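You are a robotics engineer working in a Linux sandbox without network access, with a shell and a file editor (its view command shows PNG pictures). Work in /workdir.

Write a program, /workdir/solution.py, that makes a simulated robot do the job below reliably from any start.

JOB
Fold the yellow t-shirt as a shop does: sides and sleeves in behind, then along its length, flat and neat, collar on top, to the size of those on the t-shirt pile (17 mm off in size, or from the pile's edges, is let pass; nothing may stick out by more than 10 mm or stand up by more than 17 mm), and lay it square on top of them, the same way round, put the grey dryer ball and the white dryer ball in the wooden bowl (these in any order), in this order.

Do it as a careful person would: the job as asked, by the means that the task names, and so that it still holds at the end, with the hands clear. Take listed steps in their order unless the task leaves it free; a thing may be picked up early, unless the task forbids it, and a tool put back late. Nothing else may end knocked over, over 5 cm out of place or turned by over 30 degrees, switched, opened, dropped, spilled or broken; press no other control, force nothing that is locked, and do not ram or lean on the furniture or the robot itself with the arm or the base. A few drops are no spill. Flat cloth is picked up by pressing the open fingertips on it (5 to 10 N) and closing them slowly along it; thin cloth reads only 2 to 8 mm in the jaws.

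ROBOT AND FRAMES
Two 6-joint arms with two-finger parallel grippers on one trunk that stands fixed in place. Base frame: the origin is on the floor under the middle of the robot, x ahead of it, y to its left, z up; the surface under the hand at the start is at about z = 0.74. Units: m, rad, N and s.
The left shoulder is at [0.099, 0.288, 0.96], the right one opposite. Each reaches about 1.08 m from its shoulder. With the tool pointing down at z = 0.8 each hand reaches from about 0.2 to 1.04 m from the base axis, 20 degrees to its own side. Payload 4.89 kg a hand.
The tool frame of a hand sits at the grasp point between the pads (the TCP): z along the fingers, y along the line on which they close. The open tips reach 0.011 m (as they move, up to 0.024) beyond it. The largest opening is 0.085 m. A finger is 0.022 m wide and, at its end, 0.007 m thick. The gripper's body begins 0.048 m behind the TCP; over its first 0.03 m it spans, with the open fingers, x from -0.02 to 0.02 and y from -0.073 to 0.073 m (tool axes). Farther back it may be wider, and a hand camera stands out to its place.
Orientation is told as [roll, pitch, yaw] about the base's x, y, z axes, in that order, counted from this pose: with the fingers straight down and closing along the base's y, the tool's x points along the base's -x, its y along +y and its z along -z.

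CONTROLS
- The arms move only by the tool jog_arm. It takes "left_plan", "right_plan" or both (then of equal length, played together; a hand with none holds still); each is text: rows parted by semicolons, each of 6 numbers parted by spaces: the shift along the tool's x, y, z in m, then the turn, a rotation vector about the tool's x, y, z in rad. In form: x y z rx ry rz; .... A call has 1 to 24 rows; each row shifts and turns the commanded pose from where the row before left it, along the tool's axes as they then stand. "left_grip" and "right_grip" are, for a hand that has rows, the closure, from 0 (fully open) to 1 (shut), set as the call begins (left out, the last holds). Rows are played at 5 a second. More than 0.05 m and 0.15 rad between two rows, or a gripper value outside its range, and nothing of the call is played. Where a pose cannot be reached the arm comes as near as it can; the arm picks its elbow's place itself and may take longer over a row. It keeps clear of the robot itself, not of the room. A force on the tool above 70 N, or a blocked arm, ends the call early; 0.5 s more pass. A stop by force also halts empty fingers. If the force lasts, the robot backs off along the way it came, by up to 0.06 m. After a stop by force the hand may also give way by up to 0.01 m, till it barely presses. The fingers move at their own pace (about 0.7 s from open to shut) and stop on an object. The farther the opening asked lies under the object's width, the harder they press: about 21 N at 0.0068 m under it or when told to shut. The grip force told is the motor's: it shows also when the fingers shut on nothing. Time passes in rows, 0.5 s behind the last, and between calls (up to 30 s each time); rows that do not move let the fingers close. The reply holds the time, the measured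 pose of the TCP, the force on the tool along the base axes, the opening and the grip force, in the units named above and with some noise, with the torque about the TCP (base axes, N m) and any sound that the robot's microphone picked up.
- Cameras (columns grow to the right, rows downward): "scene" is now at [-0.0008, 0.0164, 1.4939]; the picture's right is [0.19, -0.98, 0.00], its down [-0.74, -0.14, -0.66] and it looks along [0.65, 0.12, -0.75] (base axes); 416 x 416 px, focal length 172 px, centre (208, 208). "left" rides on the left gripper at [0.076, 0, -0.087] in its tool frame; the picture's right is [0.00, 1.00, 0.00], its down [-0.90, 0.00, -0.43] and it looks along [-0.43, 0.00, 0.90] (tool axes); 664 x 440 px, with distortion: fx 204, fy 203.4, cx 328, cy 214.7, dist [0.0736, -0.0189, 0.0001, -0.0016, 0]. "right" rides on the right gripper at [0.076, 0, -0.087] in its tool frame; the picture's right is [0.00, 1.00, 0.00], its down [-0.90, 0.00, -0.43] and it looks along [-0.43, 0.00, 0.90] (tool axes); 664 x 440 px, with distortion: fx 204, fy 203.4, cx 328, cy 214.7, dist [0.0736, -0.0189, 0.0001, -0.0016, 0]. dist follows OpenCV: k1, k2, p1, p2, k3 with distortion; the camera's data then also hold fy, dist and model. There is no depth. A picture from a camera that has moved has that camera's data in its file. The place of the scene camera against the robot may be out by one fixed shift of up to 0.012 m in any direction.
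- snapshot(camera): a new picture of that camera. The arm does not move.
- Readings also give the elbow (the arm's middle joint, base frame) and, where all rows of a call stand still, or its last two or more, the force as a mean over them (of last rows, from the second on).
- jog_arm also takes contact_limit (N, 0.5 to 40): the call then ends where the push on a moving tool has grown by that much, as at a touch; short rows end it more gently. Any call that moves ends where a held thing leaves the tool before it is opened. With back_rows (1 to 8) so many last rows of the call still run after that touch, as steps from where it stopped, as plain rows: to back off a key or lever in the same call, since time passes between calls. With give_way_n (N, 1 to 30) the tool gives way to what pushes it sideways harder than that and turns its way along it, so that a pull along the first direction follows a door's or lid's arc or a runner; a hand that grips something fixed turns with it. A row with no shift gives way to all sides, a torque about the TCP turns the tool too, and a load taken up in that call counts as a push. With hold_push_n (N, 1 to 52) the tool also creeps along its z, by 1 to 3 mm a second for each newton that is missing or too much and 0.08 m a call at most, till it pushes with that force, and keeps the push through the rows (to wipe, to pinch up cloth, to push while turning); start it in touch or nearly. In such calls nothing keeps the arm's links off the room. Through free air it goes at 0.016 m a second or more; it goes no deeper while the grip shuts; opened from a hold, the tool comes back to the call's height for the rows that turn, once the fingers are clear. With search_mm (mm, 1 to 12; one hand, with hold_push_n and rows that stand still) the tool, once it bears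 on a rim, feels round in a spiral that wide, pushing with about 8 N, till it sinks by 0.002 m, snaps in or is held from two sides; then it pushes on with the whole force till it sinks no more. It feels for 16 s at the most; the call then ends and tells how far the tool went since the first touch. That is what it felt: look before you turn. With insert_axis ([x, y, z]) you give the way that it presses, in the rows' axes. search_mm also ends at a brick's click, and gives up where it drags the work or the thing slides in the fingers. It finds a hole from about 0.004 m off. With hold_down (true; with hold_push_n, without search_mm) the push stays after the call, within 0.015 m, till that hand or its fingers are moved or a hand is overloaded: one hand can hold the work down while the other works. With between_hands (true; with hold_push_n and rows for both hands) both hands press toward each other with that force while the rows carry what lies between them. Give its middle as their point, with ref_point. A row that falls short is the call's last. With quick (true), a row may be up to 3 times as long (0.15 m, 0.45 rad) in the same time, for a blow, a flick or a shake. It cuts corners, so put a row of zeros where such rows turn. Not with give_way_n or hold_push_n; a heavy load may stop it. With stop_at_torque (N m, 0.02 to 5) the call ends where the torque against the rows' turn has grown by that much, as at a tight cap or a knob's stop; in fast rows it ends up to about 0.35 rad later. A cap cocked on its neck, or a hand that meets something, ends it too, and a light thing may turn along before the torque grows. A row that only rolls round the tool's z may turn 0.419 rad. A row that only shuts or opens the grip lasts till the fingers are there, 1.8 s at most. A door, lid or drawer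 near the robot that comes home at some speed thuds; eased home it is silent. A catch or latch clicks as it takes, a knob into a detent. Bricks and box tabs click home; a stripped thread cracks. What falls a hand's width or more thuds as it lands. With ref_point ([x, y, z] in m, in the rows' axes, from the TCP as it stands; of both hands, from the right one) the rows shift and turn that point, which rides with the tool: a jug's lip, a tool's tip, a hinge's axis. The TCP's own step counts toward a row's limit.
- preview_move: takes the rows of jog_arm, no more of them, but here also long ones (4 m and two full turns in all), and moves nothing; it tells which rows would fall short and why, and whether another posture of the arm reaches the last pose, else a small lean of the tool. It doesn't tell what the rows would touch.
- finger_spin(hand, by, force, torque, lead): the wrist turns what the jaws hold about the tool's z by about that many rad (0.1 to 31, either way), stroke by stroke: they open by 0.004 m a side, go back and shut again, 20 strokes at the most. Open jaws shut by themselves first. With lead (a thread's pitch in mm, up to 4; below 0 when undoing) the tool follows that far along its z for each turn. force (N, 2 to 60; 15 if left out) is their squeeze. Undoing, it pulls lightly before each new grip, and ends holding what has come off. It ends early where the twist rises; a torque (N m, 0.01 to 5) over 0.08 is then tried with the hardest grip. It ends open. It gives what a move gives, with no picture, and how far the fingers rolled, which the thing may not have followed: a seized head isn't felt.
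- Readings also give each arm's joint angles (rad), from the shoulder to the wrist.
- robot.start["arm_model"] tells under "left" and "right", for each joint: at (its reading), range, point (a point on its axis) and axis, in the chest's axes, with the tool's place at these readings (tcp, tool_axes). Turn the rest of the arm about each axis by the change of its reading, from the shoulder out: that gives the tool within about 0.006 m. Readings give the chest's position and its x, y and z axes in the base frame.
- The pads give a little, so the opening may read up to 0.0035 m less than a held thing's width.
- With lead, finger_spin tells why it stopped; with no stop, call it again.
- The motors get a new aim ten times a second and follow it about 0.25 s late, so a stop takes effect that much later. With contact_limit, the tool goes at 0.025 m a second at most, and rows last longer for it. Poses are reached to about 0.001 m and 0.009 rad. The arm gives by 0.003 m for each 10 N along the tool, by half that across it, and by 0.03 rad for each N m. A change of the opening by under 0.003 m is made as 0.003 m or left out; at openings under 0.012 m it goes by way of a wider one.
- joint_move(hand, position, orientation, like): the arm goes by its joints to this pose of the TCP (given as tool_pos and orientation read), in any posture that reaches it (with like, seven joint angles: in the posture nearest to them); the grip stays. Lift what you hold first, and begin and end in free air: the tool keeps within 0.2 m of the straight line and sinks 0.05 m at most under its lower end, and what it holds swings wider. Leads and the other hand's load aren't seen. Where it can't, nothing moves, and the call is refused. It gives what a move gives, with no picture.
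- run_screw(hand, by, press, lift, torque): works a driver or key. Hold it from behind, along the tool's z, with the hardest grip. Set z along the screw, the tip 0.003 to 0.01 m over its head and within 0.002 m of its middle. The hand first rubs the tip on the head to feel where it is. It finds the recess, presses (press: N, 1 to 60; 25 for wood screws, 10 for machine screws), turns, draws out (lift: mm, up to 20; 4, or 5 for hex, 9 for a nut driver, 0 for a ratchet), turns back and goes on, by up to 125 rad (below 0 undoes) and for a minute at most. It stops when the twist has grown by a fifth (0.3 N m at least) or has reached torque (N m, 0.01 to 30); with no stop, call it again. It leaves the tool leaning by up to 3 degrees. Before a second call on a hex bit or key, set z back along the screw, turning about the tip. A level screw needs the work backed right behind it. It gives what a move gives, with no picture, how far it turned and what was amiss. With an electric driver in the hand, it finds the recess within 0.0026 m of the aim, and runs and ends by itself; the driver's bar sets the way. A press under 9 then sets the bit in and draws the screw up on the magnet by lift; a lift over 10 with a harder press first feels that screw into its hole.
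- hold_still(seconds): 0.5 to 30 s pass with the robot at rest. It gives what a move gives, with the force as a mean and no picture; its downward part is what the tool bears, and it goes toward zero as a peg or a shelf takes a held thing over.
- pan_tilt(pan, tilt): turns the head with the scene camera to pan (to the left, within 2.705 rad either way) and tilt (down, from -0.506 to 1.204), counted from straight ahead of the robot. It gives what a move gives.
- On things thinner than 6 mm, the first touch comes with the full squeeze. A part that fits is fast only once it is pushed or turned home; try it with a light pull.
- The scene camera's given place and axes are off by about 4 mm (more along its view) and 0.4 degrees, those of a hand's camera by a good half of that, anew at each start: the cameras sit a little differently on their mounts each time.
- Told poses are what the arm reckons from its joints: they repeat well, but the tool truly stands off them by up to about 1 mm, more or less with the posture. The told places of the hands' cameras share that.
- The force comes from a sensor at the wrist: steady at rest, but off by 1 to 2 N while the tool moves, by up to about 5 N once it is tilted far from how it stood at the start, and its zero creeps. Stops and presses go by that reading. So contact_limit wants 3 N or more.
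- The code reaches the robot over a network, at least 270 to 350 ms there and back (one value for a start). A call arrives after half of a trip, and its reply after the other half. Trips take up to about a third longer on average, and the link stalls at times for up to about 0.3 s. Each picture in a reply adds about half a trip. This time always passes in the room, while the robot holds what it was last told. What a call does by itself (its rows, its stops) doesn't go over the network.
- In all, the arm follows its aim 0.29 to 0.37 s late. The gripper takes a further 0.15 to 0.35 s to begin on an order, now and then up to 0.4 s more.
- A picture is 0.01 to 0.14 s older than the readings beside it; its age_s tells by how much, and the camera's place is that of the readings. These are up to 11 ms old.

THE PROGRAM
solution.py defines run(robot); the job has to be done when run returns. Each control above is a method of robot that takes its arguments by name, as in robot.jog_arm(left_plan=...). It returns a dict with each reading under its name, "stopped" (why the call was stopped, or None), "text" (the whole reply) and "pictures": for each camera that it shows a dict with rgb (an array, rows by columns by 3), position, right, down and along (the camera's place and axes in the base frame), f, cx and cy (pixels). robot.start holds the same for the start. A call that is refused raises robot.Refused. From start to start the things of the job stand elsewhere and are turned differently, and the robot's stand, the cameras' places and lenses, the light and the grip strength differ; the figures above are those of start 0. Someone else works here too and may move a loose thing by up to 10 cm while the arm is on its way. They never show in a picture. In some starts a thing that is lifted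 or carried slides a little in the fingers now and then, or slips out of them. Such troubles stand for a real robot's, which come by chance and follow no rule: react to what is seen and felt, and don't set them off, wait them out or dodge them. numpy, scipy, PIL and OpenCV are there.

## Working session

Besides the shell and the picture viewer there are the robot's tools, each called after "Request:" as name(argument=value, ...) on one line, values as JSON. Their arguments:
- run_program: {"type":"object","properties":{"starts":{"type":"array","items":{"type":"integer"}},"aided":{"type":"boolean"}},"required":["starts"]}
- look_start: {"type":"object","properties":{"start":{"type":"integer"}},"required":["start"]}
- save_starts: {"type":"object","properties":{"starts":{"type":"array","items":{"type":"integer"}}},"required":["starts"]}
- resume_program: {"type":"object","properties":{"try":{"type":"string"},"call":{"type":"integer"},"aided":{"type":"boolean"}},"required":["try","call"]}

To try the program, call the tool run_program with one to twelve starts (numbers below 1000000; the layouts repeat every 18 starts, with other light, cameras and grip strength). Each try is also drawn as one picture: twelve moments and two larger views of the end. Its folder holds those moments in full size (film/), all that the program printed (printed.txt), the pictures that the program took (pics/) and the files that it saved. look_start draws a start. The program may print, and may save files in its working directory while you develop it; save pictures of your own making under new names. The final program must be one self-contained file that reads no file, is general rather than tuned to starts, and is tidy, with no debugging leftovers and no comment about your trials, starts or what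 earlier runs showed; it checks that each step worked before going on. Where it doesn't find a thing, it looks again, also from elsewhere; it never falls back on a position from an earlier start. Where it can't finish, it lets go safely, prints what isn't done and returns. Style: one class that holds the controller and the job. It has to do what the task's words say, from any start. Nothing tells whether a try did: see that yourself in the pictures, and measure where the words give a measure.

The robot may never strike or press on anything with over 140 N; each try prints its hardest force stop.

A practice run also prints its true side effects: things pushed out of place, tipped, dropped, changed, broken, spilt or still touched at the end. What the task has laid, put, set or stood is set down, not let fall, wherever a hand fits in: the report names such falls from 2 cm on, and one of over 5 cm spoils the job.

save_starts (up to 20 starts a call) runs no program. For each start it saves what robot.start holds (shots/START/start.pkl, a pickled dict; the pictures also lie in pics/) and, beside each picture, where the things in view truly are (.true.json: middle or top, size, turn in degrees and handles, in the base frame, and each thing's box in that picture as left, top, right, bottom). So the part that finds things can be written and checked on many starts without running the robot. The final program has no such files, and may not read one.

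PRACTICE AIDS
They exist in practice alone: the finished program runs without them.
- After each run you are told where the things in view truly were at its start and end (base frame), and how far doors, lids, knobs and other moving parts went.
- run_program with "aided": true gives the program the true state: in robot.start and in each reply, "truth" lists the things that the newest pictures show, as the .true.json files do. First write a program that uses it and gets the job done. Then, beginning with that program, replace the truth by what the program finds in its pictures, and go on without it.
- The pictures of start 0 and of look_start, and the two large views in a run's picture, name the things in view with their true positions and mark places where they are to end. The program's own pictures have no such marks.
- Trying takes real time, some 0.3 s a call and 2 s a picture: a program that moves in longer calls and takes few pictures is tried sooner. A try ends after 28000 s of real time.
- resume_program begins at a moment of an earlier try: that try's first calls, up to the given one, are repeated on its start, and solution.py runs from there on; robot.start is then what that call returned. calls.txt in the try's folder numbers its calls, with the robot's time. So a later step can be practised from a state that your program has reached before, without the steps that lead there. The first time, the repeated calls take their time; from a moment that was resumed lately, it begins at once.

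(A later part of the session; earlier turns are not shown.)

```bash
cd /workdir; cat src/b_control.py
```

```text
class ShirtJob:
    """Drives both arms and their cameras, and does the job with them."""

    def __init__(self, robot):
        self.robot, self.reply = robot, robot.start
        self.table = 0.74
        self.bounds = np.array([[0.2, -0.9], [0.95, 0.3]])      # of the table; cautious till it is seen
        self.things, self.homes, self.work_zones = {}, {}, []
        self.spread_place = self.fold_place = None
        self.failures, self.slack = 0, 0.0
        self.arms = {hand: self.read_arm(hand) for hand in HANDS}
        self.opening, self.balance = dict.fromkeys(HANDS, JAW), dict.fromkeys(HANDS, np.ones(3))
        self.aim, self.frame = dict.fromkeys(HANDS, np.zeros(6)), {}
        self.take_measured_poses()
        self.pattern, self.pattern_normals = resampled(np.vstack([HALF_PATTERN, HALF_PATTERN[::-1] * [-1, 1]]), 0.003)
        grid = np.stack(np.meshgrid(np.arange(-120, 121), np.arange(-45, 196), indexing='ij'), -1) * 0.004
        self.nearest_in_pattern = cKDTree(self.pattern).query(grid)[1]

    # ---- Model of the arms ----

    def read_arm(self, hand):
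        """Link lengths of an arm, and the place and axes of its camera in the tool frame."""
        start = self.robot.start
        model, picture = start['arm_model'][hand], start['pictures'][hand]
        point, axis = np.add(model['point'], start['chest position']), np.array(model['axis'])
        tcp, axes = self.measured_frame(hand)
        return SimpleNamespace(
            base=point[0], offset=(point[6] - point[0]) @ axis[1], link=abs((point[6] - point[5]) @ axis[5]),
            upper=norm(np.cross(point[3] - point[1], axis[1])), fore=norm(np.cross(point[4] - point[3], axis[1])),
            tool=abs((np.add(model['tcp'], start['chest position']) - point[5]) @ axis[6]),
            camera=(picture['position'] - tcp) @ axes,
            camera_axes=np.array([picture[name] for name in ('right', 'down', 'along')]) @ axes)

    @staticmethod
    def fingertip(opening):
        """An outer corner of a fingertip, in the tool frame."""
        return [0.011, opening / 2 + 0.007, np.interp(opening, [0.025, 0.042, 0.059, JAW], [TIP, 0.022, 0.019, 0.0107])]

    def finger_drop(self, axes, opening):
        """How far the fingertips' lowest corner lies below the TCP."""
        return np.abs(axes[..., 2, :]) @ self.fingertip(opening)

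    def frames(self, poses, opening):
        """TCP positions and tool axes of poses."""
        poses = np.atleast_2d(poses)
        lean = Rotation.from_rotvec(np.c_[left_of(poses[:, 4:]), np.zeros(len(poses))])
        axes = (lean * Rotation.from_rotvec(poses[:, 3:4] * UP)).as_matrix() @ TOOL_DOWN
        return np.c_[poses[:, :2] - TIP * axes[:, :2, 2], poses[:, 2] + self.finger_drop(axes, opening)], axes

    def measured_frame(self, hand):
        axes = Rotation.from_euler('xyz', self.reply[hand + '_orientation']).as_matrix() @ TOOL_DOWN
        return np.array(self.reply[hand + '_tool_pos'], float), axes

    def take_measured_poses(self):
        """Go on from where the hands are, rather than from where they were sent."""
        for hand in HANDS:
            tcp, axes = self.frame[hand] = self.measured_frame(hand)
            lean = -unit(axes[:2, 2]) * np.arccos(min(-axes[2, 2], 1.0))
            yaw = angle_of(Rotation.from_rotvec([*left_of(-lean), 0]).apply(-axes[:, 0]))
            yaw = self.aim[hand][3] + wrapped(yaw - self.aim[hand][3])
            self.aim[hand] = np.r_[tcp[:2] + TIP * axes[:2, 2], tcp[2] - self.finger_drop(axes, self.opening[hand]),
                                   yaw, lean]

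    def posture(self, hand, poses, opening):
        """For each pose: the least margin to the arm's limits and the room, and the arm's capsules."""
        arm, poses = self.arms[hand], np.atleast_2d(poses)
        tcp, axes = self.frames(poses, opening)
        x, y, z = axes.transpose(2, 0, 1)
        wrist = tcp - arm.tool * z
        out = (wrist - arm.base)[:, :2]
        swing = angle_of(out) - np.arcsin(arm.offset / np.maximum(norm(out), abs(arm.offset) + 1e-6))
        along = np.c_[heading(swing), np.zeros(len(poses))]
        beside = np.cross(UP, along)
        link = unit(np.cross(z, beside))
        knee = wrist - arm.link * link
        fore_end = knee - arm.offset * beside
        far, high = dot(fore_end - arm.base, along), fore_end[:, 2] - arm.base[2]
        span = np.hypot(far, high)
        lift = np.arctan2(high, far) + np.arccos(
            np.clip((arm.upper ** 2 + span ** 2 - arm.fore ** 2) / (2 * arm.upper * span), -1, 1))
        elbow = arm.base + arm.upper * (np.cos(lift)[:, None] * along + np.sin(lift)[:, None] * UP)
        roll = np.arctan2(dot(np.cross(link, x), z), -dot(link, x))
        inner, base = arm.offset * beside, np.broadcast_to(arm.base, tcp.shape)
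        capsules = (
            np.stack([wrist - 0.02 * z, tcp - 0.05 * z, tcp - 0.065 * z - 0.05 * y, tcp - 0.095 * z, knee,
                      fore_end - 0.15 * inner, elbow, elbow, base + inner, base - 0.15 * UP], 1),
            np.stack([tcp - 0.11 * z, tcp + 0.01 * z, tcp - 0.065 * z + 0.05 * y, tcp + 0.08 * x - 0.095 * z, wrist,
                      knee, fore_end, elbow + 1.2 * inner, elbow + inner, base], 1),
            np.array([0.048, 0.025, 0.025, 0.03, 0.048, 0.048, 0.05, 0.09, 0.09, 0.10]))
        own_hand, shoulder = ([capsules[0][:, part], capsules[1][:, part], capsules[2][part]]
                              for part in (slice(5), slice(8, 10)))
        stand = norm(np.maximum(own_hand[1][..., ::2] - [0.17, 0.80], 0)) - own_hand[2]
        walls = self.bounds[1] + [-0.01, 0.3] - np.maximum(capsules[0], capsules[1])[..., :2] - capsules[2][:, None]
        margins = [arm.upper + arm.fore - span - 0.012, capsule_gap(own_hand, shoulder) - 0.012, stand.min(1) - 0.015,
                   0.1 * (2.85 - np.abs(roll)), 2.0 - np.abs(poses[:, 3] - swing - roll),
                   0.1 * (0.9 - np.abs(dot(z, beside))), 1.6 - norm(poses[:, 4:]), walls.min((1, 2)),
                   self.room_margin(tcp, axes, opening, np.stack([wrist, knee, fore_end], 1))]
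        return np.min(margins, 0), capsules

    def room_margin(self, tcp, axes, opening, joints):
        """How far a hand and its wrist joints stay off the table and the things on it."""
        quarter = np.array([self.fingertip(opening), [0.011, opening / 2 + 0.018, -0.015],
                            [0.02, 0.052 + opening / 4, -0.048], [0.03, 0.072, -0.078], [0.04, 0.04, -0.12]])
        hull = np.vstack([(quarter[:, None] * [[1, 1, 1], [1, -1, 1], [-1, 1, 1], [-1, -1, 1]]).reshape(-1, 3),
                          [[0.1, 0.025, -0.07], [0.1, -0.025, -0.07]]])
        points = np.concatenate([tcp[:, None] + hull @ axes.transpose(0, 2, 1), joints], 1)
        above = np.r_[np.full(8, -0.012), np.full(14, 0.005), np.full(3, 0.06)]
        aside = np.r_[np.zeros(22), np.full(3, 0.06)]
        margin = points[..., 2] - self.table - above
        for thing in self.things.values():
            beside = distance_to(thing, points[..., :2]) - aside
            margin = np.minimum(margin, np.maximum(beside, points[..., 2] - thing.top - above))
        return margin.min(1)

    # ---- Planning ----

    def settle(self, wanted, before, opening, leant=None, leans=None):
        """The least further leans that make the wanted poses possible for both arms at once."""
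        options = []
        for hand in HANDS:
            extra = np.zeros((1, 2)) if hand not in wanted else leans[hand] if leans else LEANS
            poses = wanted.get(hand, before[hand]) + np.c_[np.zeros((len(extra), 4)), extra]
            margin, capsules = self.posture(hand, poses, opening)
            cost = dot(extra, extra) + (0.5 * norm(extra - leant[hand]) ** 2 if leant and hand in wanted else 0)
            options.append((poses, np.where((margin > 0.004) | (hand not in wanted), cost, np.inf), capsules))
        (left, left_cost, left_parts), (right, right_cost, right_parts) = options
        total = left_cost[:, None] + right_cost
        order = np.argsort(total, axis=None)[:min(np.isfinite(total).sum(), 2500)]
        for batch in np.split(order, [1, 40, 300, 1000]):
            i, j = np.unravel_index(batch, total.shape)
            apart = capsule_gap((left_parts[0][i], left_parts[1][i], left_parts[2]),
                                (right_parts[0][j], right_parts[1][j], right_parts[2])) > 0.02
            if apart.any():
                i, j = i[apart][0], j[apart][0]
                return {'left': left[i], 'right': right[j]}, total[i, j]
        return None, np.inf

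    def plan(self, legs, start):
        """Rows of poses for each leg, and a cost for the leaning they need; (None, inf) if impossible."""
        now, wanted, leant = dict(start), dict(start), dict.fromkeys(HANDS, np.zeros(2))
        planned, cost = [], 0.0
        for leg in legs:
            change = {hand: goal - wanted[hand] for hand, goal in leg.goals.items()}
            parts = int(max(norm(c[:3]) + 0.15 * norm(c[3:]) for c in change.values()) / 0.12) + 1
            keys = [now]
            for part in range(1, parts + 1):
                on_way = {hand: wanted[hand] + change[hand] * part / parts for hand in change}
                if leg.exact and part == parts:
                    key = {**now, **on_way}
                else:
                    key, extra = self.settle(on_way, now, leg.opening, leant)
                    if key is None:
                        return None, np.inf
                    cost += extra / parts
                leant.update({hand: (key[hand] - on_way[hand])[4:] for hand in change})
                keys.append(key)
            wanted.update(leg.goals)
            now = keys[-1]
            rows = self.rows_through(keys, leg)
            if not self.is_clear(rows, leg, keys[0]):
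                return None, np.inf
            planned.append((rows, leg.opening))
        return planned, cost

    @staticmethod
    def rows_through(keys, leg):
        """Evenly timed poses along a line of key poses, for the hands that the leg moves."""
        lines = {hand: np.array([key[hand] for key in keys]) for hand in leg.goals}
        turn_per_row = np.clip(3 * leg.step, 0.13, 0.38)
        steps = [np.diff(line, axis=0) for line in lines.values()]
        times = np.max([np.maximum(norm(s[:, :3]) / leg.step, norm(s[:, 3:]) / turn_per_row) for s in steps], 0)
        times = np.r_[0, np.cumsum(times + 1e-6)]
        count = int(np.ceil(times[-1]))
        at = np.r_[np.arange(1, count + 1) / count, np.ones(leg.rest)] * times[-1]
        return {hand: np.stack([np.interp(at, times, column) for column in line.T], 1) for hand, line in lines.items()}

    def is_clear(self, rows, leg, start):
        """Whether rows keep within the limits, or at least get no worse than the pose they begin at."""
        count = len(next(iter(rows.values())))
        capsules = []
        for hand in HANDS:
            poses = np.vstack([start[hand], rows.get(hand, np.tile(start[hand], (count, 1)))])
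            margin, parts = self.posture(hand, np.vstack([poses, (poses[1:] + poses[:-1]) / 2]), leg.opening)
            if margin[1:count + 1].min() < min(-0.006, margin[0] - 0.002):
                return False
            capsules.append(parts)
        gaps = capsule_gap(*capsules)
        return gaps[1:].min() >= min(0.008, gaps[0] - 0.002)

    def parked(self, hand, places):
        """A wanted pose on the hand's own side of some places, out of the other's way and view."""
        side, places = np.sign(self.arms[hand].base[1]), np.atleast_2d(places)
        y = side * np.clip((side * places[:, 1]).max() + 0.5, 0.15, min(0.65, (side * self.bounds[:, 1]).max() - 0.1))
        return np.array([np.clip(places[:, 0].min(), 0.45, 0.6), y, self.table + 0.25, 0, 0, 0])

    def route(self, goals, opening):
        """A plan that takes the hands through free air to these poses, or None."""
        def raised(poses):
            return {hand: np.r_[pose[:2], max(pose[2], self.table + 0.2), pose[3:]] for hand, pose in poses.items()}

        def legs(*stops):
            return [Leg(stop, 0.12, opening, 0, all(stop[hand] is goals.get(hand) for hand in stop)) for stop in stops]

        home = {hand: np.r_[0.5, self.arms[hand].base[1], self.table + 0.3, 0, 0, 0] for hand in goals}
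        together = [legs(goals), legs(raised({hand: self.aim[hand] for hand in goals}), raised(goals), goals)]
        in_turn = [legs(*[{hand: goals[hand]} for hand in order]) for order in itertools.permutations(goals)]
        ways = (in_turn + together if self.failures else together + in_turn) + [legs(home, raised(goals), goals)]
        for order in itertools.permutations(goals):
            ways.append(legs(home, *[stop for hand in order for stop in (raised({hand: goals[hand]}), {hand: goals[hand]})]))
        return next(filter(None, (self.plan(way, self.aim)[0] for way in ways)), None)

    # ---- Moving ----

    def play(self, planned, **options):
        """Play planned legs, as few calls as the rows and openings allow. Raises Halted at a stop."""
        for opening, group in itertools.groupby(planned, key=lambda leg: leg[1]):
            group = [rows for rows, _ in group]
            lines = {hand: [self.aim[hand]] for hand in HANDS if any(hand in rows for rows in group)}
            for rows in group:
                count = len(next(iter(rows.values())))
                for hand, line in lines.items():
                    line.extend(rows.get(hand, [line[-1]] * count))
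            total = len(next(iter(lines.values()))) - 1
            for chunk in np.array_split(np.arange(1, total + 1), -(-total // 24)):
                self.jog({hand: np.array(line)[chunk] for hand, line in lines.items()}, opening, options)

    def jog(self, rows, opening, options):
        """Send one call's rows of poses, as steps in the tools' own axes."""
        arguments = dict(options)
        for hand, poses in rows.items():
            tcp, axes = self.frames(poses, opening)
            tcp, axes = np.vstack([self.frame[hand][0], tcp]), np.concatenate([self.frame[hand][1][None], axes])
            back = axes[:-1].transpose(0, 2, 1)
            shifts = (back @ np.diff(tcp, axis=0)[..., None])[..., 0]
            turns = Rotation.from_matrix(back @ axes[1:]).as_rotvec()
            arguments[hand + '_plan'] = '; '.join(' '.join('%.5f' % v for v in row) for row in np.c_[shifts, turns])
            if norm(shifts).max() > 0.0495 or norm(turns).max() > 0.149:
                arguments['quick'] = True
            if opening != self.opening[hand]:
                arguments[hand + '_grip'] = self.closure(opening)
            self.aim[hand], self.frame[hand], self.opening[hand] = poses[-1], (tcp[-1], axes[-1]), opening
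        self.reply = self.robot.jog_arm(**arguments)
        if self.reply['stopped'] or 'short by' in self.reply['text']:
            self.take_measured_poses()
            raise Halted(self.reply['stopped'] or 'a pose was out of reach')

    def travel(self, goals, opening):
        """Take hands through free air to poses and let them come to rest. False if there is no way."""
        way = goals and self.route(goals, opening)
        if way:
            self.play(way + [({hand: pose[None] for hand, pose in goals.items()}, opening)])
        return bool(way)

    def reach(self, hand, pose, opening):
        """Take one hand to a pose, with the other hand parked out of its way. False if there is no way."""
        other = HANDS[hand == 'left']
        goals = self.settle({other: self.parked(other, pose[:2])}, {**self.aim, hand: pose}, opening)[0]
        return self.travel(goals, opening)

    @staticmethod
    def closure(opening):
        return float(np.clip(1 - opening / JAW, 0, 1))

    def shift(self, hands, by, step, opening, rest=0, **options):
        """Move hands straight by a shift (one for all, or one for each hand), as they are turned."""
        goals = {hand: self.aim[hand] + np.r_[by[hand] if isinstance(by, dict) else by, 0, 0, 0] for hand in hands}
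        self.play([(self.rows_through([self.aim, goals], Leg(goals, step, opening, rest)), opening)], **options)

    def push_up(self, hand):
        return self.reply[hand + '_wrist_force'][2]

    # ---- Looking ----

    def turned_poses(self, yaws, opening):
        """Poses at the origin for these yaws and all moderate leans, with their TCPs and tool axes."""
        poses = np.array([np.r_[0, 0, 0, yaw, lean] for yaw in yaws for lean in LEANS[:61]])
        return poses, *self.frames(poses, opening)

    def view_poses(self, hand, region, opening):
        """Poses from which a hand's camera sees all points of a region clear of its fingers, with their costs."""
        arm = self.arms[hand]
        middle = np.r_[(region.min(0) + region.max(0)) / 2, self.table]
        turns, tcp, axes = self.turned_poses(np.arange(-8, 9) * np.pi / 8, opening)
        camera_axes = arm.camera_axes @ axes.transpose(0, 2, 1)
        sight = unit(camera_axes[:, 2] - 0.33 * camera_axes[:, 1])
        fingers, found = 0.13 if opening == JAW else -0.03, []
        for distance in np.arange(0.24, 0.8, 0.04):
            camera = middle - distance * sight
            seen = (np.c_[region, np.full(len(region), self.table)] - camera[:, None]) @ camera_axes.transpose(0, 2, 1)
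            across, down = seen[..., 0] / seen[..., 2], seen[..., 1] / seen[..., 2]
            good = (np.abs(across) < 1.2) & (down > -0.96) & (down < fingers) & (seen[..., 2] > 0)
            poses = np.c_[camera - axes @ arm.camera - tcp, turns[:, 3:]]
            cost = distance + 0.8 * norm(sight[:, :2]) ** 2 + 0.03 * np.abs(poses[:, 3] - self.aim[hand][3])
            found.append(np.c_[poses, cost][good.all(1) & (poses[:, 2] > self.table + 0.13)])
        found = np.vstack(found)
        found = found[np.argsort(found[:, 6])[:2500]]
        return found[self.posture(hand, found[:, :6], opening)[0] > 0.01] if len(found) else found

    def look(self, region, hands=HANDS, opening=JAW):
        """Take a picture of a region of the table, with the other hand out of the way."""
        region = cv2.convexHull(np.float32(region))[:, 0].astype(float)
        on_left = region[:, 1].mean() > self.bounds[:, 1].mean() + 0.2
        options = [(option[6] + 0.3 * ((hand == 'left') != on_left), hand, option[:6])
                   for hand in hands for option in self.view_poses(hand, region, opening)[:60:4]]
        for _, hand, pose in sorted(options, key=lambda option: option[0]):
            if self.reach(hand, pose, opening):
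                return self.picture(hand)
        raise Halted('no camera can be brought over the place')

    def picture(self, hand):
        """A new picture from a hand's camera, with its colours balanced."""
        picture = self.robot.snapshot(camera=hand)['pictures'][hand]
        return dict(picture, hand=hand, rgb=np.uint8(np.clip(picture['rgb'] * self.balance[hand] + 0.5, 0, 255)))
```

```bash
cd /workdir; cat src/c_cloth.py
```

```text
    # ---- Seeing the shirt ----

    def shirt_in(self, picture, middle, half=0.5):
        """The yellow shirt's outline in a picture, with the middle of its red print if that shows; or None."""
        height = self.surface(middle) + (0.009 if self.surface(middle) else 0.005)
        shirt = self.patch(picture, yellow(picture), middle, half, height)
        if shirt:
            points = shirt.points[::4]
            printed = sample(red(picture), picture, points[None])[0] > 0.5
            shirt.print = points[printed, :2].mean(0) if printed.sum() * 4 * CELL ** 2 > 0.0006 else None
        return shirt

    def see_shirt(self, expected, margin=0.025):
        """The shirt's whole outline, looked for round the expected points, and then farther out."""
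        for _ in range(4):
            region = ring(expected, margin)
            shirt = self.shirt_in(self.look(region), region.mean(0))
            if shirt and shirt.whole:
                return shirt
            expected, margin = (shirt.edge[::4], 0.07) if shirt else (expected, margin + 0.06)
        raise Halted('the yellow t-shirt is not in sight')

    @staticmethod
    def corners(edge, reach=8):
        """Indices of an outline's convex corners, and the directions in which they point."""
        back, forth = unit(edge - np.roll(edge, reach, 0)), unit(np.roll(edge, -reach, 0) - edge)
        bend = np.arctan2(dot(left_of(back), forth), dot(back, forth))
        sharpest = np.max([np.roll(bend, k) for k in range(-reach, reach + 1)], 0)
        peak = (bend > min(0.5, bend.max() - 1e-6)) & (bend >= sharpest)
        return np.flatnonzero(peak), unit(back - forth)[peak]

    def fit_pattern(self, shirt):
        """Lay the flat shirt's pattern, a little sheared if need be, on as much of the outline as it matches.

        Adds place (pattern point -> table), score (about the matched length) and miss (for each pattern point).
        """
        maps = []
        for (i, own), (j, its), extra in itertools.product(zip(*self.corners(shirt.edge)), zip(*self.corners(self.pattern)),
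                                                           (-0.4, -0.13, 0.13, 0.4)):
            x = heading(angle_of(its) - angle_of(own) + extra)
            turn = axes_of(x)
            maps.append(np.vstack([turn, self.pattern[j] - (shirt.edge[i] - shirt.middle) @ turn]))
        maps, normals = np.array(maps), shirt.normals[::3]
        points = np.c_[shirt.edge[::3] - shirt.middle, np.ones(len(normals))]
        for width in np.r_[np.geomspace(0.04, 0.01, 12), np.full(4, 0.01)]:
            at = points @ maps
            cell = np.clip(np.rint(at / 0.004).astype(int) + [120, 45], 0, 240)
            near = self.nearest_in_pattern[cell[..., 0], cell[..., 1]]
            off, way = at - self.pattern[near], self.pattern_normals[near]
            weight = np.exp(-dot(off, off) / width ** 2) * (dot(normals @ maps[:, :2], way) > 0.75)
            x = unit(maps[:, 0] - left_of(maps[:, 1]))
            strain = (maps[:, :2] - np.stack([x, left_of(x)], 1)).reshape(-1, 4)
            score = 0.009 * (weight.sum(1) - 2 * (dot(off, way) > 0.025).sum(1)) - 2 * dot(strain, strain)
            slopes = (points[:, :, None] * way[:, :, None]).reshape(len(maps), -1, 6)
            weighted = (slopes * weight[..., None]).transpose(0, 2, 1)
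            pull = weighted @ dot(off, way)[..., None] + 0.03 * np.c_[strain, np.zeros((len(maps), 2))][..., None]
            maps = maps - np.linalg.solve(weighted @ slopes + np.diag([0.03] * 4 + [0.3] * 2), pull).reshape(-1, 3, 2)
            maps = maps[np.argsort(-score)[:max(len(maps) * 4 // 5, 4)]]
        back, origin = np.linalg.inv(maps[0, :2]), maps[0, 2]
        shirt.place = lambda point: shirt.middle + (np.asarray(point) - origin) @ back
        shirt.score, shirt.across, shirt.along = score.max(), unit(back[0]), unit(back[1])
        shirt.miss = cKDTree(shirt.edge).query(shirt.place(self.pattern))[0]
        return shirt

    def shows(self, shirt, point, radius=0.05):
        """The share of the pattern round one of its points that the outline matches."""
        return (shirt.miss[norm(self.pattern - point) < radius] < 0.012).mean()

    @staticmethod
    def edge_along(shirt, point, way):
        """The place nearest to a point where the outline crosses the line from it along a direction."""
        offset = shirt.edge - point
        rank = np.abs(offset @ left_of(way)) + 0.02 * np.abs(offset @ way) + (shirt.normals @ way < 0.1)
        return point + way * (offset[rank.argmin()] @ way)

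    def tip_pinch(self, shirt, index):
        """A pinch just inside a tip of the outline, closing across it; deeper in after pinches that failed."""
        tip, depth = shirt.edge[index], 0.02 + 0.012 * (self.failures % 3)
        inward = unit(shirt.edge[norm(shirt.edge - tip) < 0.04].mean(0) - tip - 0.002 * shirt.normals[index])
        return Pinch(tip + depth * inward, left_of(inward))

    # ---- Handling cloth ----

    def plan_handling(self, pinches, stations, opening):
        """The best choice of hands and wrist turns for pinching cloth and taking it along stations."""
        best = None
        for hands, flips in itertools.product(itertools.permutations(HANDS, len(pinches)),
                                              itertools.product((0, np.pi), repeat=len(pinches))):
            wanted, leans = {}, {}
            for hand, pinch, flip in zip(hands, pinches, flips):
                outward = angle_of(pinch.point - self.arms[hand].base[:2])
                yaw = outward + wrapped(angle_of(pinch.across) - np.pi / 2 + flip - outward)
                wanted[hand] = np.r_[pinch.point, self.table + self.surface(pinch.point), yaw, pinch.lean]
                leans[hand] = np.arange(-7, 8)[:, None] * 0.1 * left_of(pinch.across)
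            for hand in set(HANDS) - set(hands):
                wanted[hand], leans[hand] = self.parked(hand, np.vstack([s.points for s in stations])), LEANS
            down, cost = self.settle(wanted, self.aim, opening, leans=leans)
            if down is None:
                continue
            cost = 4 * cost + 0.01 * sum(abs(wanted[hand][3] - self.aim[hand][3]) for hand in hands)
            cost += sum(max(-np.sign(self.arms[hand].base[1]) * down[hand][1] - 0.1, 0) for hand in hands)
            if cost > (best.cost if best else 1e3):
                continue
            holding = {hand: down[hand] for hand in hands}
            carry, extra = self.plan(self.carry_legs(holding, stations), down)
            if cost + extra >= (best.cost if best else 1e3):
                continue
            over = self.settle({hand: down[hand] + [0, 0, 0.09, 0, 0, 0] for hand in hands}, down, opening)[0]
            way = over and self.route(over, opening)
            descent = way and self.plan([Leg({hand: down[hand] + [0, 0, 0.02, 0, 0, 0] for hand in hands},
                                             0.045, opening, 2, True)], over)[0]
            if descent:
                best = SimpleNamespace(cost=cost + extra, holding=holding, opening=opening,
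                                       approach=way + descent, carry=carry)
        return best

    def carry_legs(self, holding, stations):
        """The legs through stations of hands that have pinched cloth in these poses."""
        count = len(holding)
        return [Leg({hand: np.r_[point, self.table + height, pose[3] + s.turn, turned(pose[4:], s.turn) + s.lean]
                     for (hand, pose), point, height in zip(holding.items(), s.points, np.broadcast_to(s.height, count))},
                    s.step, s.opening, s.rest) for s in stations]

    def best_handling(self, options, opening=GATHER):
        """The best of some options (drawback, pinches, stations), which come by rising drawback; None if none will do."""
        best = None
        for drawback, pinches, stations in options:
            if best and best.cost < drawback + 1.0:
                break
            handling = self.plan_handling(pinches, stations, opening)
            if handling and (best is None or handling.cost + drawback < best.cost):
                best, best.cost = handling, handling.cost + drawback
        return best

    def surface(self, point):
        """Height over the table of what cloth lies on at a point; a little more on the pile, to spare its top shirt."""
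        pile = self.things.get('pile')
        return PILE_HEIGHT + 0.006 if pile and distance_to(pile, point) <= 0 else 0.0

    def pinch_up(self, handling, least):
        """Press the open fingertips on the cloth and shut them along it, on at least this thickness."""
        hands, opening = list(handling.holding), handling.opening
        self.play(handling.approach)
        zero = {hand: self.push_up(hand) for hand in hands}
        floor = {hand: self.aim[hand][2] - 0.0212 for hand in hands}

        def toward(push):
            """The shifts that bring the hands to this push, short of pressing on what the cloth lies on."""
            return {hand: [0, 0, max((self.push_up(hand) - zero[hand] - push) * 0.0003, floor[hand] - self.aim[hand][2])]
                    for hand in hands}

        self.shift(hands, [0, 0, -0.0195], 0.01, opening, rest=2)
        for _ in range(6):
            if all(-0.0011 < by[2] < 0.0016 for by in toward(6.5).values()):
                break
            self.shift(hands, toward(6.5), 0.01, opening, rest=2)
        self.shift(hands, toward(9), 0.007, 0.0, rest=3)
        if min(self.reply[hand + '_grip_width'] for hand in hands) < least:
            raise Halted('the fingers caught too little cloth')

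    def handle(self, handling, least):
        """Pinch, carry and let go as planned. False if the cloth had to be put down."""
        try:
            self.pinch_up(handling, least)
            self.play(handling.carry)
            self.failures = 0
            return True
        except Halted as reason:
            self.failures += 1
            print('Handling the shirt was broken off:', reason)
            self.put_down()
            return False

    def persist(self, shirt, plan):
        """Handle the shirt as planned from its outline, and anew after a failure that has left it as it lay.

        False if there is no plan.
        """
        for least in (TWO_LAYERS, TWO_LAYERS, ONE_LAYER):
            handling = plan(shirt)
            if handling is None or self.handle(handling, least):
                return handling is not None
            before, shirt = shirt, self.see_shirt(shirt.edge[::6])
            if cKDTree(before.edge).query(shirt.edge)[0].max() > 0.03:
                break
        raise Halted('the shirt slipped from the fingers')

    def put_down(self):
        """Lower whatever the hands hold to what lies below, let go and lift the hands clear."""
        holding = [hand for hand in HANDS if self.opening[hand] == 0]
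        low = [hand for hand in HANDS if hand in holding or self.aim[hand][2] < self.table + 0.1]
        for hands, height, opening in ((holding, 0.03, 0.0), (holding, 0.03, GATHER), (low, 0.14, GATHER)):
            goals = {hand: self.aim[hand].copy() for hand in hands}
            for goal in goals.values():
                level = self.table + self.surface(goal[:2]) + height
                goal[2] = level if hands is low else min(level, goal[2] + 0.003)
            with contextlib.suppress(Halted):
                self.play(goals and self.plan([Leg(goals, 0.045, opening, 2)], self.aim)[0] or [])

    @staticmethod
    def lay_stations(held, ends, way, length, drag=0.06, tilt=0.4, surface=0.0, turn=0.0):
        """Stations that lift cloth till it hangs free and lay it out behind the hands as they go one way."""
        held, ends = np.asarray(held), np.asarray(ends)
        spread, end_spread = held - held.mean(0), ends - ends.mean(0)
        if len(held) > 1:
            turn = wrapped(angle_of(end_spread[0]) - angle_of(spread[0]))
        hang = ends.mean(0) - way * (length + drag)

        def on_way(share):
            size = norm(spread) + share * (norm(end_spread) - norm(spread))
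            return held.mean(0) + share * (hang - held.mean(0)) + size[:, None] * heading(angle_of(spread) + share * turn)

        top = surface + length + 0.015
        return [Station(held, 0.04 + surface), Station(on_way(0.25), 0.75 * top, 0.25 * turn, step=0.06),
                Station(on_way(0.6), top, 0.6 * turn, step=0.06), Station(on_way(1.0), top, turn, step=0.06, rest=2),
                Station(ends - 0.05 * way, surface + 0.045, turn, tilt * way),
                Station(ends, surface + 0.004, turn, tilt * way, 0.03)]

    @staticmethod
    def leave_stations(last, way, opening=0.024, back=0.035, rise=0.004):
        """Stations that open the fingers, wait for them, and draw them off the cloth's edge, which they stroke flat."""
        last = last._replace(opening=opening, step=0.02)
        clear = last._replace(points=last.points + back * way, height=last.height + rise)
        return [last._replace(rest=5), clear, clear._replace(height=last.height + 0.1, step=0.045)]
```

```bash
cd /workdir; cat src/c_things.py src/f_balls.py src/z_run.py build.sh
```

```text
    # ---- Seeing the table and the things on it ----

    def find_table(self):
        """Find the table's edges from high above, its top being bluer than all round it, and balance colours by it."""
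        grid = level_grid((0.05, -1.4), (1.1, 1.2), 0.005, self.table)
        ahead = (grid[..., 0] > 0.58) & (np.abs(grid[..., 1] + 0.1) < 0.35)
        for x, y in ((0.45, -0.05), (0.55, -0.15), (0.4, -0.2)):
            wanted = {hand: np.r_[x, y + aside, self.table + 0.5, 0, 0, 0] for hand, aside in zip(HANDS, (0.3, -0.3))}
            if not self.travel(self.settle(wanted, self.aim, JAW)[0], JAW):
                continue
            pictures = [self.picture(hand) for hand in HANDS]
            views = [sample(warmth(picture), picture, grid) for picture in pictures]
            view = np.where(grid[..., 1] > y, *[view - np.nanmedian(view[ahead]) for view in views])
            mask = cv2.morphologyEx(np.uint8(np.abs(view) < 0.11), cv2.MORPH_OPEN, np.ones((7, 7), np.uint8))
            rows = mask.sum(1) > 150
            xs, ys = grid[rows, 0, 0], grid[0, mask[rows].sum(0) > 16, 1]
            if len(xs) > 20:
                self.bounds = np.array([[xs[0] - 0.005, ys[0]], [xs[0] + TABLE_DEPTH - 0.005, ys[-1]]])
                for hand, picture in zip(HANDS, pictures):
                    colour = np.nanmedian([sample(field, picture, grid)[mask > 0] for field in cv2.split(picture['rgb'])], 1)
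                    self.balance[hand] = TABLE_TINT * colour[1] / colour
                return
        raise Halted('the table is not in sight')

    def scan(self):
        """Pictures that cover the table, in ever more and closer strips, each with its strip's middle."""
        (front, right), (_, left) = self.bounds
        for count in (2, 3, 4):
            width = (left - right - 0.2) / count
            for middle in np.c_[np.full(count, front + 0.3), left - 0.1 - width * (np.arange(count) + 0.5)]:
                yield self.look(middle + [[1, 1], [1, -1], [-1, -1], [-1, 1]] * np.array([0.27, width / 2])), middle

    def survey(self, names, ball_count):
        """Scan the table till these things and so many loose balls are found; returns the shirt's outline."""
        finders = dict(pile=self.pile_in, bowl=self.bowl_in, shirt=self.shirt_in)
        found, balls = {}, []
        for picture, middle in self.scan():
            for name in names:
                thing = finders[name](picture, middle, 0.5)
                if thing and (name not in found or name == 'shirt' and thing.area > found[name].area):
                    found[name] = thing
            balls += [ball for ball in self.balls_in(picture, middle, 0.45)
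                      if all(norm(ball.middle - other.middle) > 0.035 for other in balls)]
            if len(found) == len(names) and len(balls) >= ball_count:
                break
        if len(found) < len(names) or not (names or balls):
            raise Halted('not all things of the job are in sight')
        shirt = found.pop('shirt', None)
        kept = {name: thing for name, thing in self.things.items() if name not in BALLS}
        self.things = kept | found | dict(zip(BALLS, balls))
        return shirt

    def patch(self, picture, mask, middle, half, height):
        """The largest patch of a picture's mask, as seen on a level over the table; None if there is none."""
        grid = level_grid(np.subtract(middle, half), np.add(middle, half), CELL, self.table + height)
        view = sample(mask, picture, grid)
        mask = cv2.morphologyEx(np.uint8(view > 0.5), cv2.MORPH_OPEN, np.ones((3, 3), np.uint8))
        loop = max(cv2.findContours(mask, cv2.RETR_EXTERNAL, cv2.CHAIN_APPROX_NONE)[0], key=cv2.contourArea, default=None)
        if loop is None or cv2.contourArea(loop) * CELL ** 2 < 0.004:
            return None
        inside = cv2.drawContours(np.zeros_like(mask), [loop], -1, 1, -1)
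        points = grid[loop[:, 0, 1], loop[:, 0, 0], :2]
        edge, normals = resampled(np.mean([np.roll(points, k, 0) for k in range(-2, 3)], 0), 0.003)
        return SimpleNamespace(
            edge=edge, normals=normals, area=inside.sum() * CELL ** 2, middle=grid[inside > 0, :2].mean(0), picture=picture,
            points=grid[inside > 0], whole=np.isfinite(view[cv2.dilate(inside, np.ones((5, 5), np.uint8)) > 0]).all())

    def warmth_over_table(self, picture):
        """The warmth of a picture's pixels, counted from that of the table's top."""
        field = warmth(picture)
        table = sample(field, picture, level_grid(*self.bounds, 0.01, self.table))
        return field - np.median(table[np.abs(table) < 0.45])

    def blue_patch(self, picture, middle, half):
        """The patch of the blue shirt, its edge a little over half way from the table's colour to its own, or None."""
        hue, warm, limit = hsv(picture)[0], self.warmth_over_table(picture), -0.3
        for _ in range(2):
            top = self.patch(picture, (hue > 98) & (hue < 120) & (warm < limit), middle, half, PILE_HEIGHT - 0.006)
            if top is None:
                return None
            limit = 0.56 * np.nanmedian(sample(warm, picture, top.points[None]))
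        return top

    def pile_in(self, picture, middle, half):
        """The pile with the blue shirt on top, its axis toward the end that the neck makes a notch in, or None."""
        top = self.blue_patch(picture, middle, half)
        if top is None or not top.whole or not 0.72 < top.area / (4 * PILE_HALF.prod()) < 1.35:
            return None
        _, size, turn = cv2.minAreaRect(np.float32(top.edge))
        axis = heading(np.radians(turn + 90 * (size[1] > size[0])))
        u, v = axes_of(axis) @ (top.edge - top.middle).T
        sides = [np.polyfit(u[part], v[part], 1)[0] for part in ((np.abs(u) < 0.075) & (side * v > 0) for side in (1, -1))]
        neck, shoulders = (sum(np.median(u[part & (end * u > 0)]) for end in (1, -1))
                           for part in (np.abs(v) < 0.025, np.abs(np.abs(v) - 0.05) < 0.01))
        axis = heading(angle_of(axis) + np.mean(sides)) * (1 if neck < shoulders else -1)
        axes = axes_of(axis)
        centre = np.percentile(top.edge @ axes.T, [1, 99], axis=0).mean(0) @ axes
        return Thing(centre, axis, PILE_HALF, 0.0, self.table + PILE_HEIGHT)

    def laden_pile_in(self, picture, middle, half):
        """The pile as the folded yellow shirt on it shows it, or None. Sideways, a small offset is put down to the shirt."""
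        pile, shirt = self.things['pile'], self.shirt_in(picture, middle, half)
        packet_like = shirt and shirt.whole and abs(shirt.area / PACKET.prod() - 1) <= 0.2
        if not packet_like or distance_to(pile, shirt.middle) > 0:
            return None
        box = self.box_of(shirt, pile.axis)[0]
        aside = (pile.middle - box.middle) @ left_of(box.axis)
        return pile._replace(middle=box.middle + aside * (abs(aside) < 0.025) * left_of(box.axis), axis=box.axis)

    def discs(self, picture, middle, half, height, radius, contrast):
        """Places of round things on the table, clearest first.

        contrast rates the warmth just inside and outside their edge, and the step in brightness there. The edge is
        a level circle at this height or, where the height is the radius, that of a ball, which faces the camera.
        """
        fields = self.warmth_over_table(picture), brightness(picture)

        def contrasts(centres, band):
            normal = unit(centres - picture['position']) if height == radius else np.tile(UP, (len(centres), 1))
            first = unit(np.cross(normal, [1.0, 0, 0]))
            spokes = ring([0, 0], radius, 16) @ np.stack([first, np.cross(normal, first)], 1)
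            inner, outer, light_in, light_out = (sample(field, picture, centres[:, None] + spokes * size)
                                                 for field in fields for size in (1 - band, 1 + band))
            return np.nan_to_num(contrast(inner, outer, np.abs(light_in - light_out)), nan=-1.0)

        low, high = np.clip(np.add(middle, [[-half], [half]]), self.bounds[0] + 0.04, self.bounds[1] - [0.1, 0.04])
        centres = level_grid(low, high + radius / 4, radius / 4, self.table + height).reshape(-1, 3)
        scores, found = np.sort(contrasts(centres, 0.35), 1)[:, 4], []
        while scores.max() > 0.05 and len(found) < 3:
            centre, score = centres[scores.argmax()], scores.max()
            scores[norm(centres - centre) < 1.5 * radius] = -1
            near = centre + level_grid((-0.4, -0.4), (0.41, 0.41), 0.04, 0).reshape(-1, 3) * radius
            sharp = contrasts(near, 0.12)
            fit = np.clip(sharp, 0, 1.5 * score).mean(1)
            if np.sort(sharp[fit.argmax()])[5] > 0.055:
                found.append(near[fit >= 0.97 * fit.max(), :2].mean(0))
        return found

    def bowl_in(self, picture, middle, half):
        """The bowl, a brown disc far warmer in colour than the table, or None."""
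        for place in self.discs(picture, middle, half, BOWL_HEIGHT - 0.004, BOWL_RADIUS,
                                lambda inner, outer, _: inner - outer - 0.25):
            inside = np.c_[ring(place, 0.057, 16), np.full(16, self.table + BOWL_HEIGHT)]
            if 6 < np.median(sample(hsv(picture)[0], picture, inside[None])) < 19:
                return Thing(place, AHEAD, np.zeros(2), BOWL_RADIUS + 0.003, self.table + BOWL_HEIGHT + 0.002)
        return None

    def balls_in(self, picture, middle, half, in_bowl=False):
        """The dryer balls on the table or in the bowl: discs of an even colour, a little warmer than the table's."""
        def contrast(inner, outer, step):
            low, usual, high = np.sort(inner, 1)[:, [3, 8, 12]].T
            even = (usual > -0.03) & (usual < 0.55) & (high - low < 0.28)
            if in_bowl:
                return (even & (np.sort(outer, 1)[:, 8] > 0.6))[:, None] * np.abs(inner - outer)
            on_table = (np.sort(np.abs(outer), 1)[:, 9] < 0.15) & (np.sort(outer, 1)[:, 2] > -0.45)
            warmer = (inner - outer).mean(1) > 0.05
            return (even & on_table & warmer)[:, None] * (inner - outer + 0.2 * np.minimum(step, 0.4) - 0.01)

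        return [Thing(place, AHEAD, np.zeros(2), BALL_RADIUS + 0.004, self.table + 2 * BALL_RADIUS + 0.005)
                for place in self.discs(picture, middle, half, BALL_RADIUS, BALL_RADIUS, contrast)]

    def see(self, name, radius, **how):
        """Look closely at the pile or the bowl, farther round if it is not there, and note where it is."""
        middle = self.things[name].middle
        for around in (radius, radius + 0.12):
            picture = self.look(ring(middle, around), **how)
            for finder in (self.pile_in, self.laden_pile_in) if name == 'pile' else (self.bowl_in,):
                thing = finder(picture, middle, around + 0.1)
                if thing:
                    self.things[name] = thing
                    return picture
        raise Halted('the %s is not where it was' % name)

    # ---- The balls ----

    def ball_poses(self, hand, place, height, opening, across=None):
        """Poses that have a ball at this place and height between the fingertips, best first.

        The fingers close along the given line, or else where they keep farthest from other things.
        """
        yaws = np.arange(-6, 7) * np.pi / 6 if across is None else wrapped(angle_of(across) + np.array([0.5, -0.5]) * np.pi)
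        turns, tcp, axes = self.turned_poses(yaws, opening)
        poses = np.c_[np.r_[place, self.table + height] - BALL_DEPTH * axes[:, :, 2] - tcp, turns[:, 3:]]
        fingers = place + 0.05 * np.stack([axes[:, :2, 1], -axes[:, :2, 1]])
        room = np.min([distance_to(thing, fingers).min(0) for thing in self.things.values()], 0)
        cost = norm(poses[:, 4:]) + 2 * np.abs(axes[:, 2, 1]) - 20 * np.minimum(room, 0.03)
        cost += 0.05 * np.abs(poses[:, 3] - self.aim[hand][3])
        good = (self.posture(hand, poses, opening)[0] > 0.004) & (self.posture(hand, poses + RAISE, opening)[0] > 0.004)
        good &= norm(poses[:, 4:]) < 0.6
        return poses[good][np.argsort(cost[good])]

    def reaches(self, hand, name):
        """Whether a hand can handle a ball at the place of a thing."""
        thing = self.things.pop(name)
        poses = self.ball_poses(hand, thing.middle, BALL_RADIUS + BOWL_FLOOR, JAW)
        self.things[name] = thing
        return (norm(poses[:, 4:]) < 0.45).sum() > 10

    def free_spot(self, near, hands, avoid=()):
        """The nearest free place for a ball that these hands reach."""
        spots = level_grid(self.bounds[0] + 0.12, self.bounds[1] - [0.22, 0.2], 0.02, 0)[..., :2].reshape(-1, 2)
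        spots = spots[np.min([distance_to(thing, spots) for thing in (*self.things.values(), *avoid)], 0) > 0.07]
        for hand in hands:
            poses = np.c_[spots, np.tile([self.table + 0.12, 0, 0, 0], (len(spots), 1))]
            spots = spots[self.posture(hand, poses, JAW)[0] > (-0.01 if len(hands) == 1 else 0.01)]
        if not len(spots):
            raise Halted('there is no free place for a ball')
        return spots[norm(spots - near).argmin()]

    def ball_near(self, picture, place):
        """The loose ball that a picture shows nearest to a place, or None."""
        loose = [ball for ball in self.balls_in(picture, place, 0.13)
                 if all(distance_to(thing, ball.middle) > 0 for thing in self.things.values())]
        return min(loose, key=lambda ball: norm(ball.middle - place), default=None)

    def hover(self, hand, ball):
        """Take the open hand over a ball."""
        if not any(self.reach(hand, pose + RAISE, JAW) for pose in self.ball_poses(hand, ball.middle, BALL_RADIUS, JAW)[:8]):
            raise Halted('a ball is out of reach')

    def pick_ball(self, name, hand):
        """Look at a ball from over it, or else from farther off, till it is found under the hand; then grip and lift it."""
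        ball = self.things.pop(name)
        try:
            for _ in range(4):
                self.hover(hand, ball)
                seen = self.ball_near(self.picture(hand), ball.middle)
                if seen is None:
                    seen = self.ball_near(self.look(ring(ball.middle, 0.17)), ball.middle)
                    if seen is None:
                        raise Halted('a ball is not where it was')
                    self.hover(hand, ball)
                before, ball = ball, seen
                if norm(ball.middle - before.middle) < 0.015:
                    break
            self.shift([hand], np.r_[ball.middle - before.middle, -0.6 * RAISE[2]], 0.04, JAW)
            self.shift([hand], [0, 0, -0.4 * RAISE[2]], 0.02, JAW, contact_limit=8)
            self.set_opening(hand, BALL_GRIP)
            self.shift([hand], RAISE[:3], 0.03, BALL_GRIP)
            if not self.holds_ball(hand):
                raise Halted('the fingers missed the ball')
        except Halted:
            self.things[name] = ball
            raise

    def holds_ball(self, hand):
        return self.opening[hand] == BALL_GRIP and self.reply[hand + '_grip_width'] > BALL_GRIP + 0.003

    def set_opening(self, hand, opening):
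        """Open or close the fingers, with the TCP staying where it is."""
        drops = [self.finger_drop(self.frame[hand][1], width) for width in (opening, self.opening[hand])]
        self.shift([hand], [0, 0, drops[1] - drops[0]], 0.03, opening, rest=3)

    def set_ball_down(self, hand, place, floor, across=None):
        """Lower the ball in a hand till it touches down, let go of it and lift the hand."""
        poses = self.ball_poses(hand, place, floor + BALL_RADIUS, BALL_GRIP, across)
        down = next((pose for pose in poses[:8] if self.reach(hand, pose + RAISE, BALL_GRIP)), None)
        if down is None or not self.holds_ball(hand):
            raise Halted('the ball could not be carried to its place')
        self.shift([hand], -0.5 * RAISE[:3], 0.04, BALL_GRIP)
        with contextlib.suppress(Halted):
            self.shift([hand], -0.54 * RAISE[:3], 0.01, BALL_GRIP, contact_limit=4)
        if self.aim[hand][2] < down[2] + 0.02:
            self.set_opening(hand, BALL_LOOSE)
        self.shift([hand], RAISE[:3], 0.03, self.opening[hand])
        if self.opening[hand] != BALL_LOOSE:
            raise Halted('something is in the way of the ball')

    def move_ball(self, name, hands, avoid=()):
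        """Move a ball with the first of these hands to a free place that they all reach."""
        ball = self.things[name]
        spot = self.free_spot(ball.middle, hands, avoid)
        self.pick_ball(name, hands[0])
        self.set_ball_down(hands[0], spot, 0.0)
        self.things[name] = ball._replace(middle=spot)

    def put_ball_in_bowl(self, name, hand):
        """Set a ball down in the bowl, at one side of it, opposite a ball that is there."""
        self.pick_ball(name, hand)
        picture = self.see('bowl', 0.085, hands=[hand], opening=BALL_GRIP)
        bowl = self.things.pop('bowl')
        try:
            inside = self.balls_in(picture, bowl.middle, 0.045, True)
            side = unit(bowl.middle - (inside[0].middle if inside else self.arms[hand].base[:2]))
            place = inside[0].middle + 0.052 * side if inside else bowl.middle + 0.024 * side
            offset = np.clip((place - bowl.middle) @ side, 0.018, 0.04)
            self.note('bowl', bowl.middle, 'inside', [b.middle for b in inside], 'offset', offset)
            self.set_ball_down(hand, bowl.middle + offset * side, BOWL_FLOOR, left_of(side))
        finally:
            self.things['bowl'] = bowl

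    def hands_for(self, name):
        """The hands that reach a ball, the nearer one first."""
        hands = [hand for hand in HANDS if self.reaches(hand, name)]
        if not hands:
            raise Halted('a ball is out of reach')
        return sorted(hands, key=lambda hand: norm(self.things[name].middle - self.arms[hand].base[:2]))

    def bring_ball(self, name):
        """Put a ball in the bowl, by way of the table if no one hand reaches both."""
        hand = max(self.hands_for(name), key=lambda hand: self.reaches(hand, 'bowl'))
        if not self.reaches(hand, 'bowl'):
            other = HANDS[hand == 'left']
            self.move_ball(name, [hand, other])
            hand = other
        self.put_ball_in_bowl(name, hand)


def run(robot):
    ShirtJob(robot).do_job()
#!/bin/bash
# build.sh [dev file]
cd /workdir/src
core="a_head.py b_control.py c_things.py c_cloth.py d_spread.py e_fold.py f_balls.py g_job.py"
if [ -n "$1" ]; then cat $core y_base.py $1.py > ../solution.py; else cat $core z_run.py | grep -v 'self\.note(' > ../solution.py; fi
python3 -m py_compile ../solution.py
```

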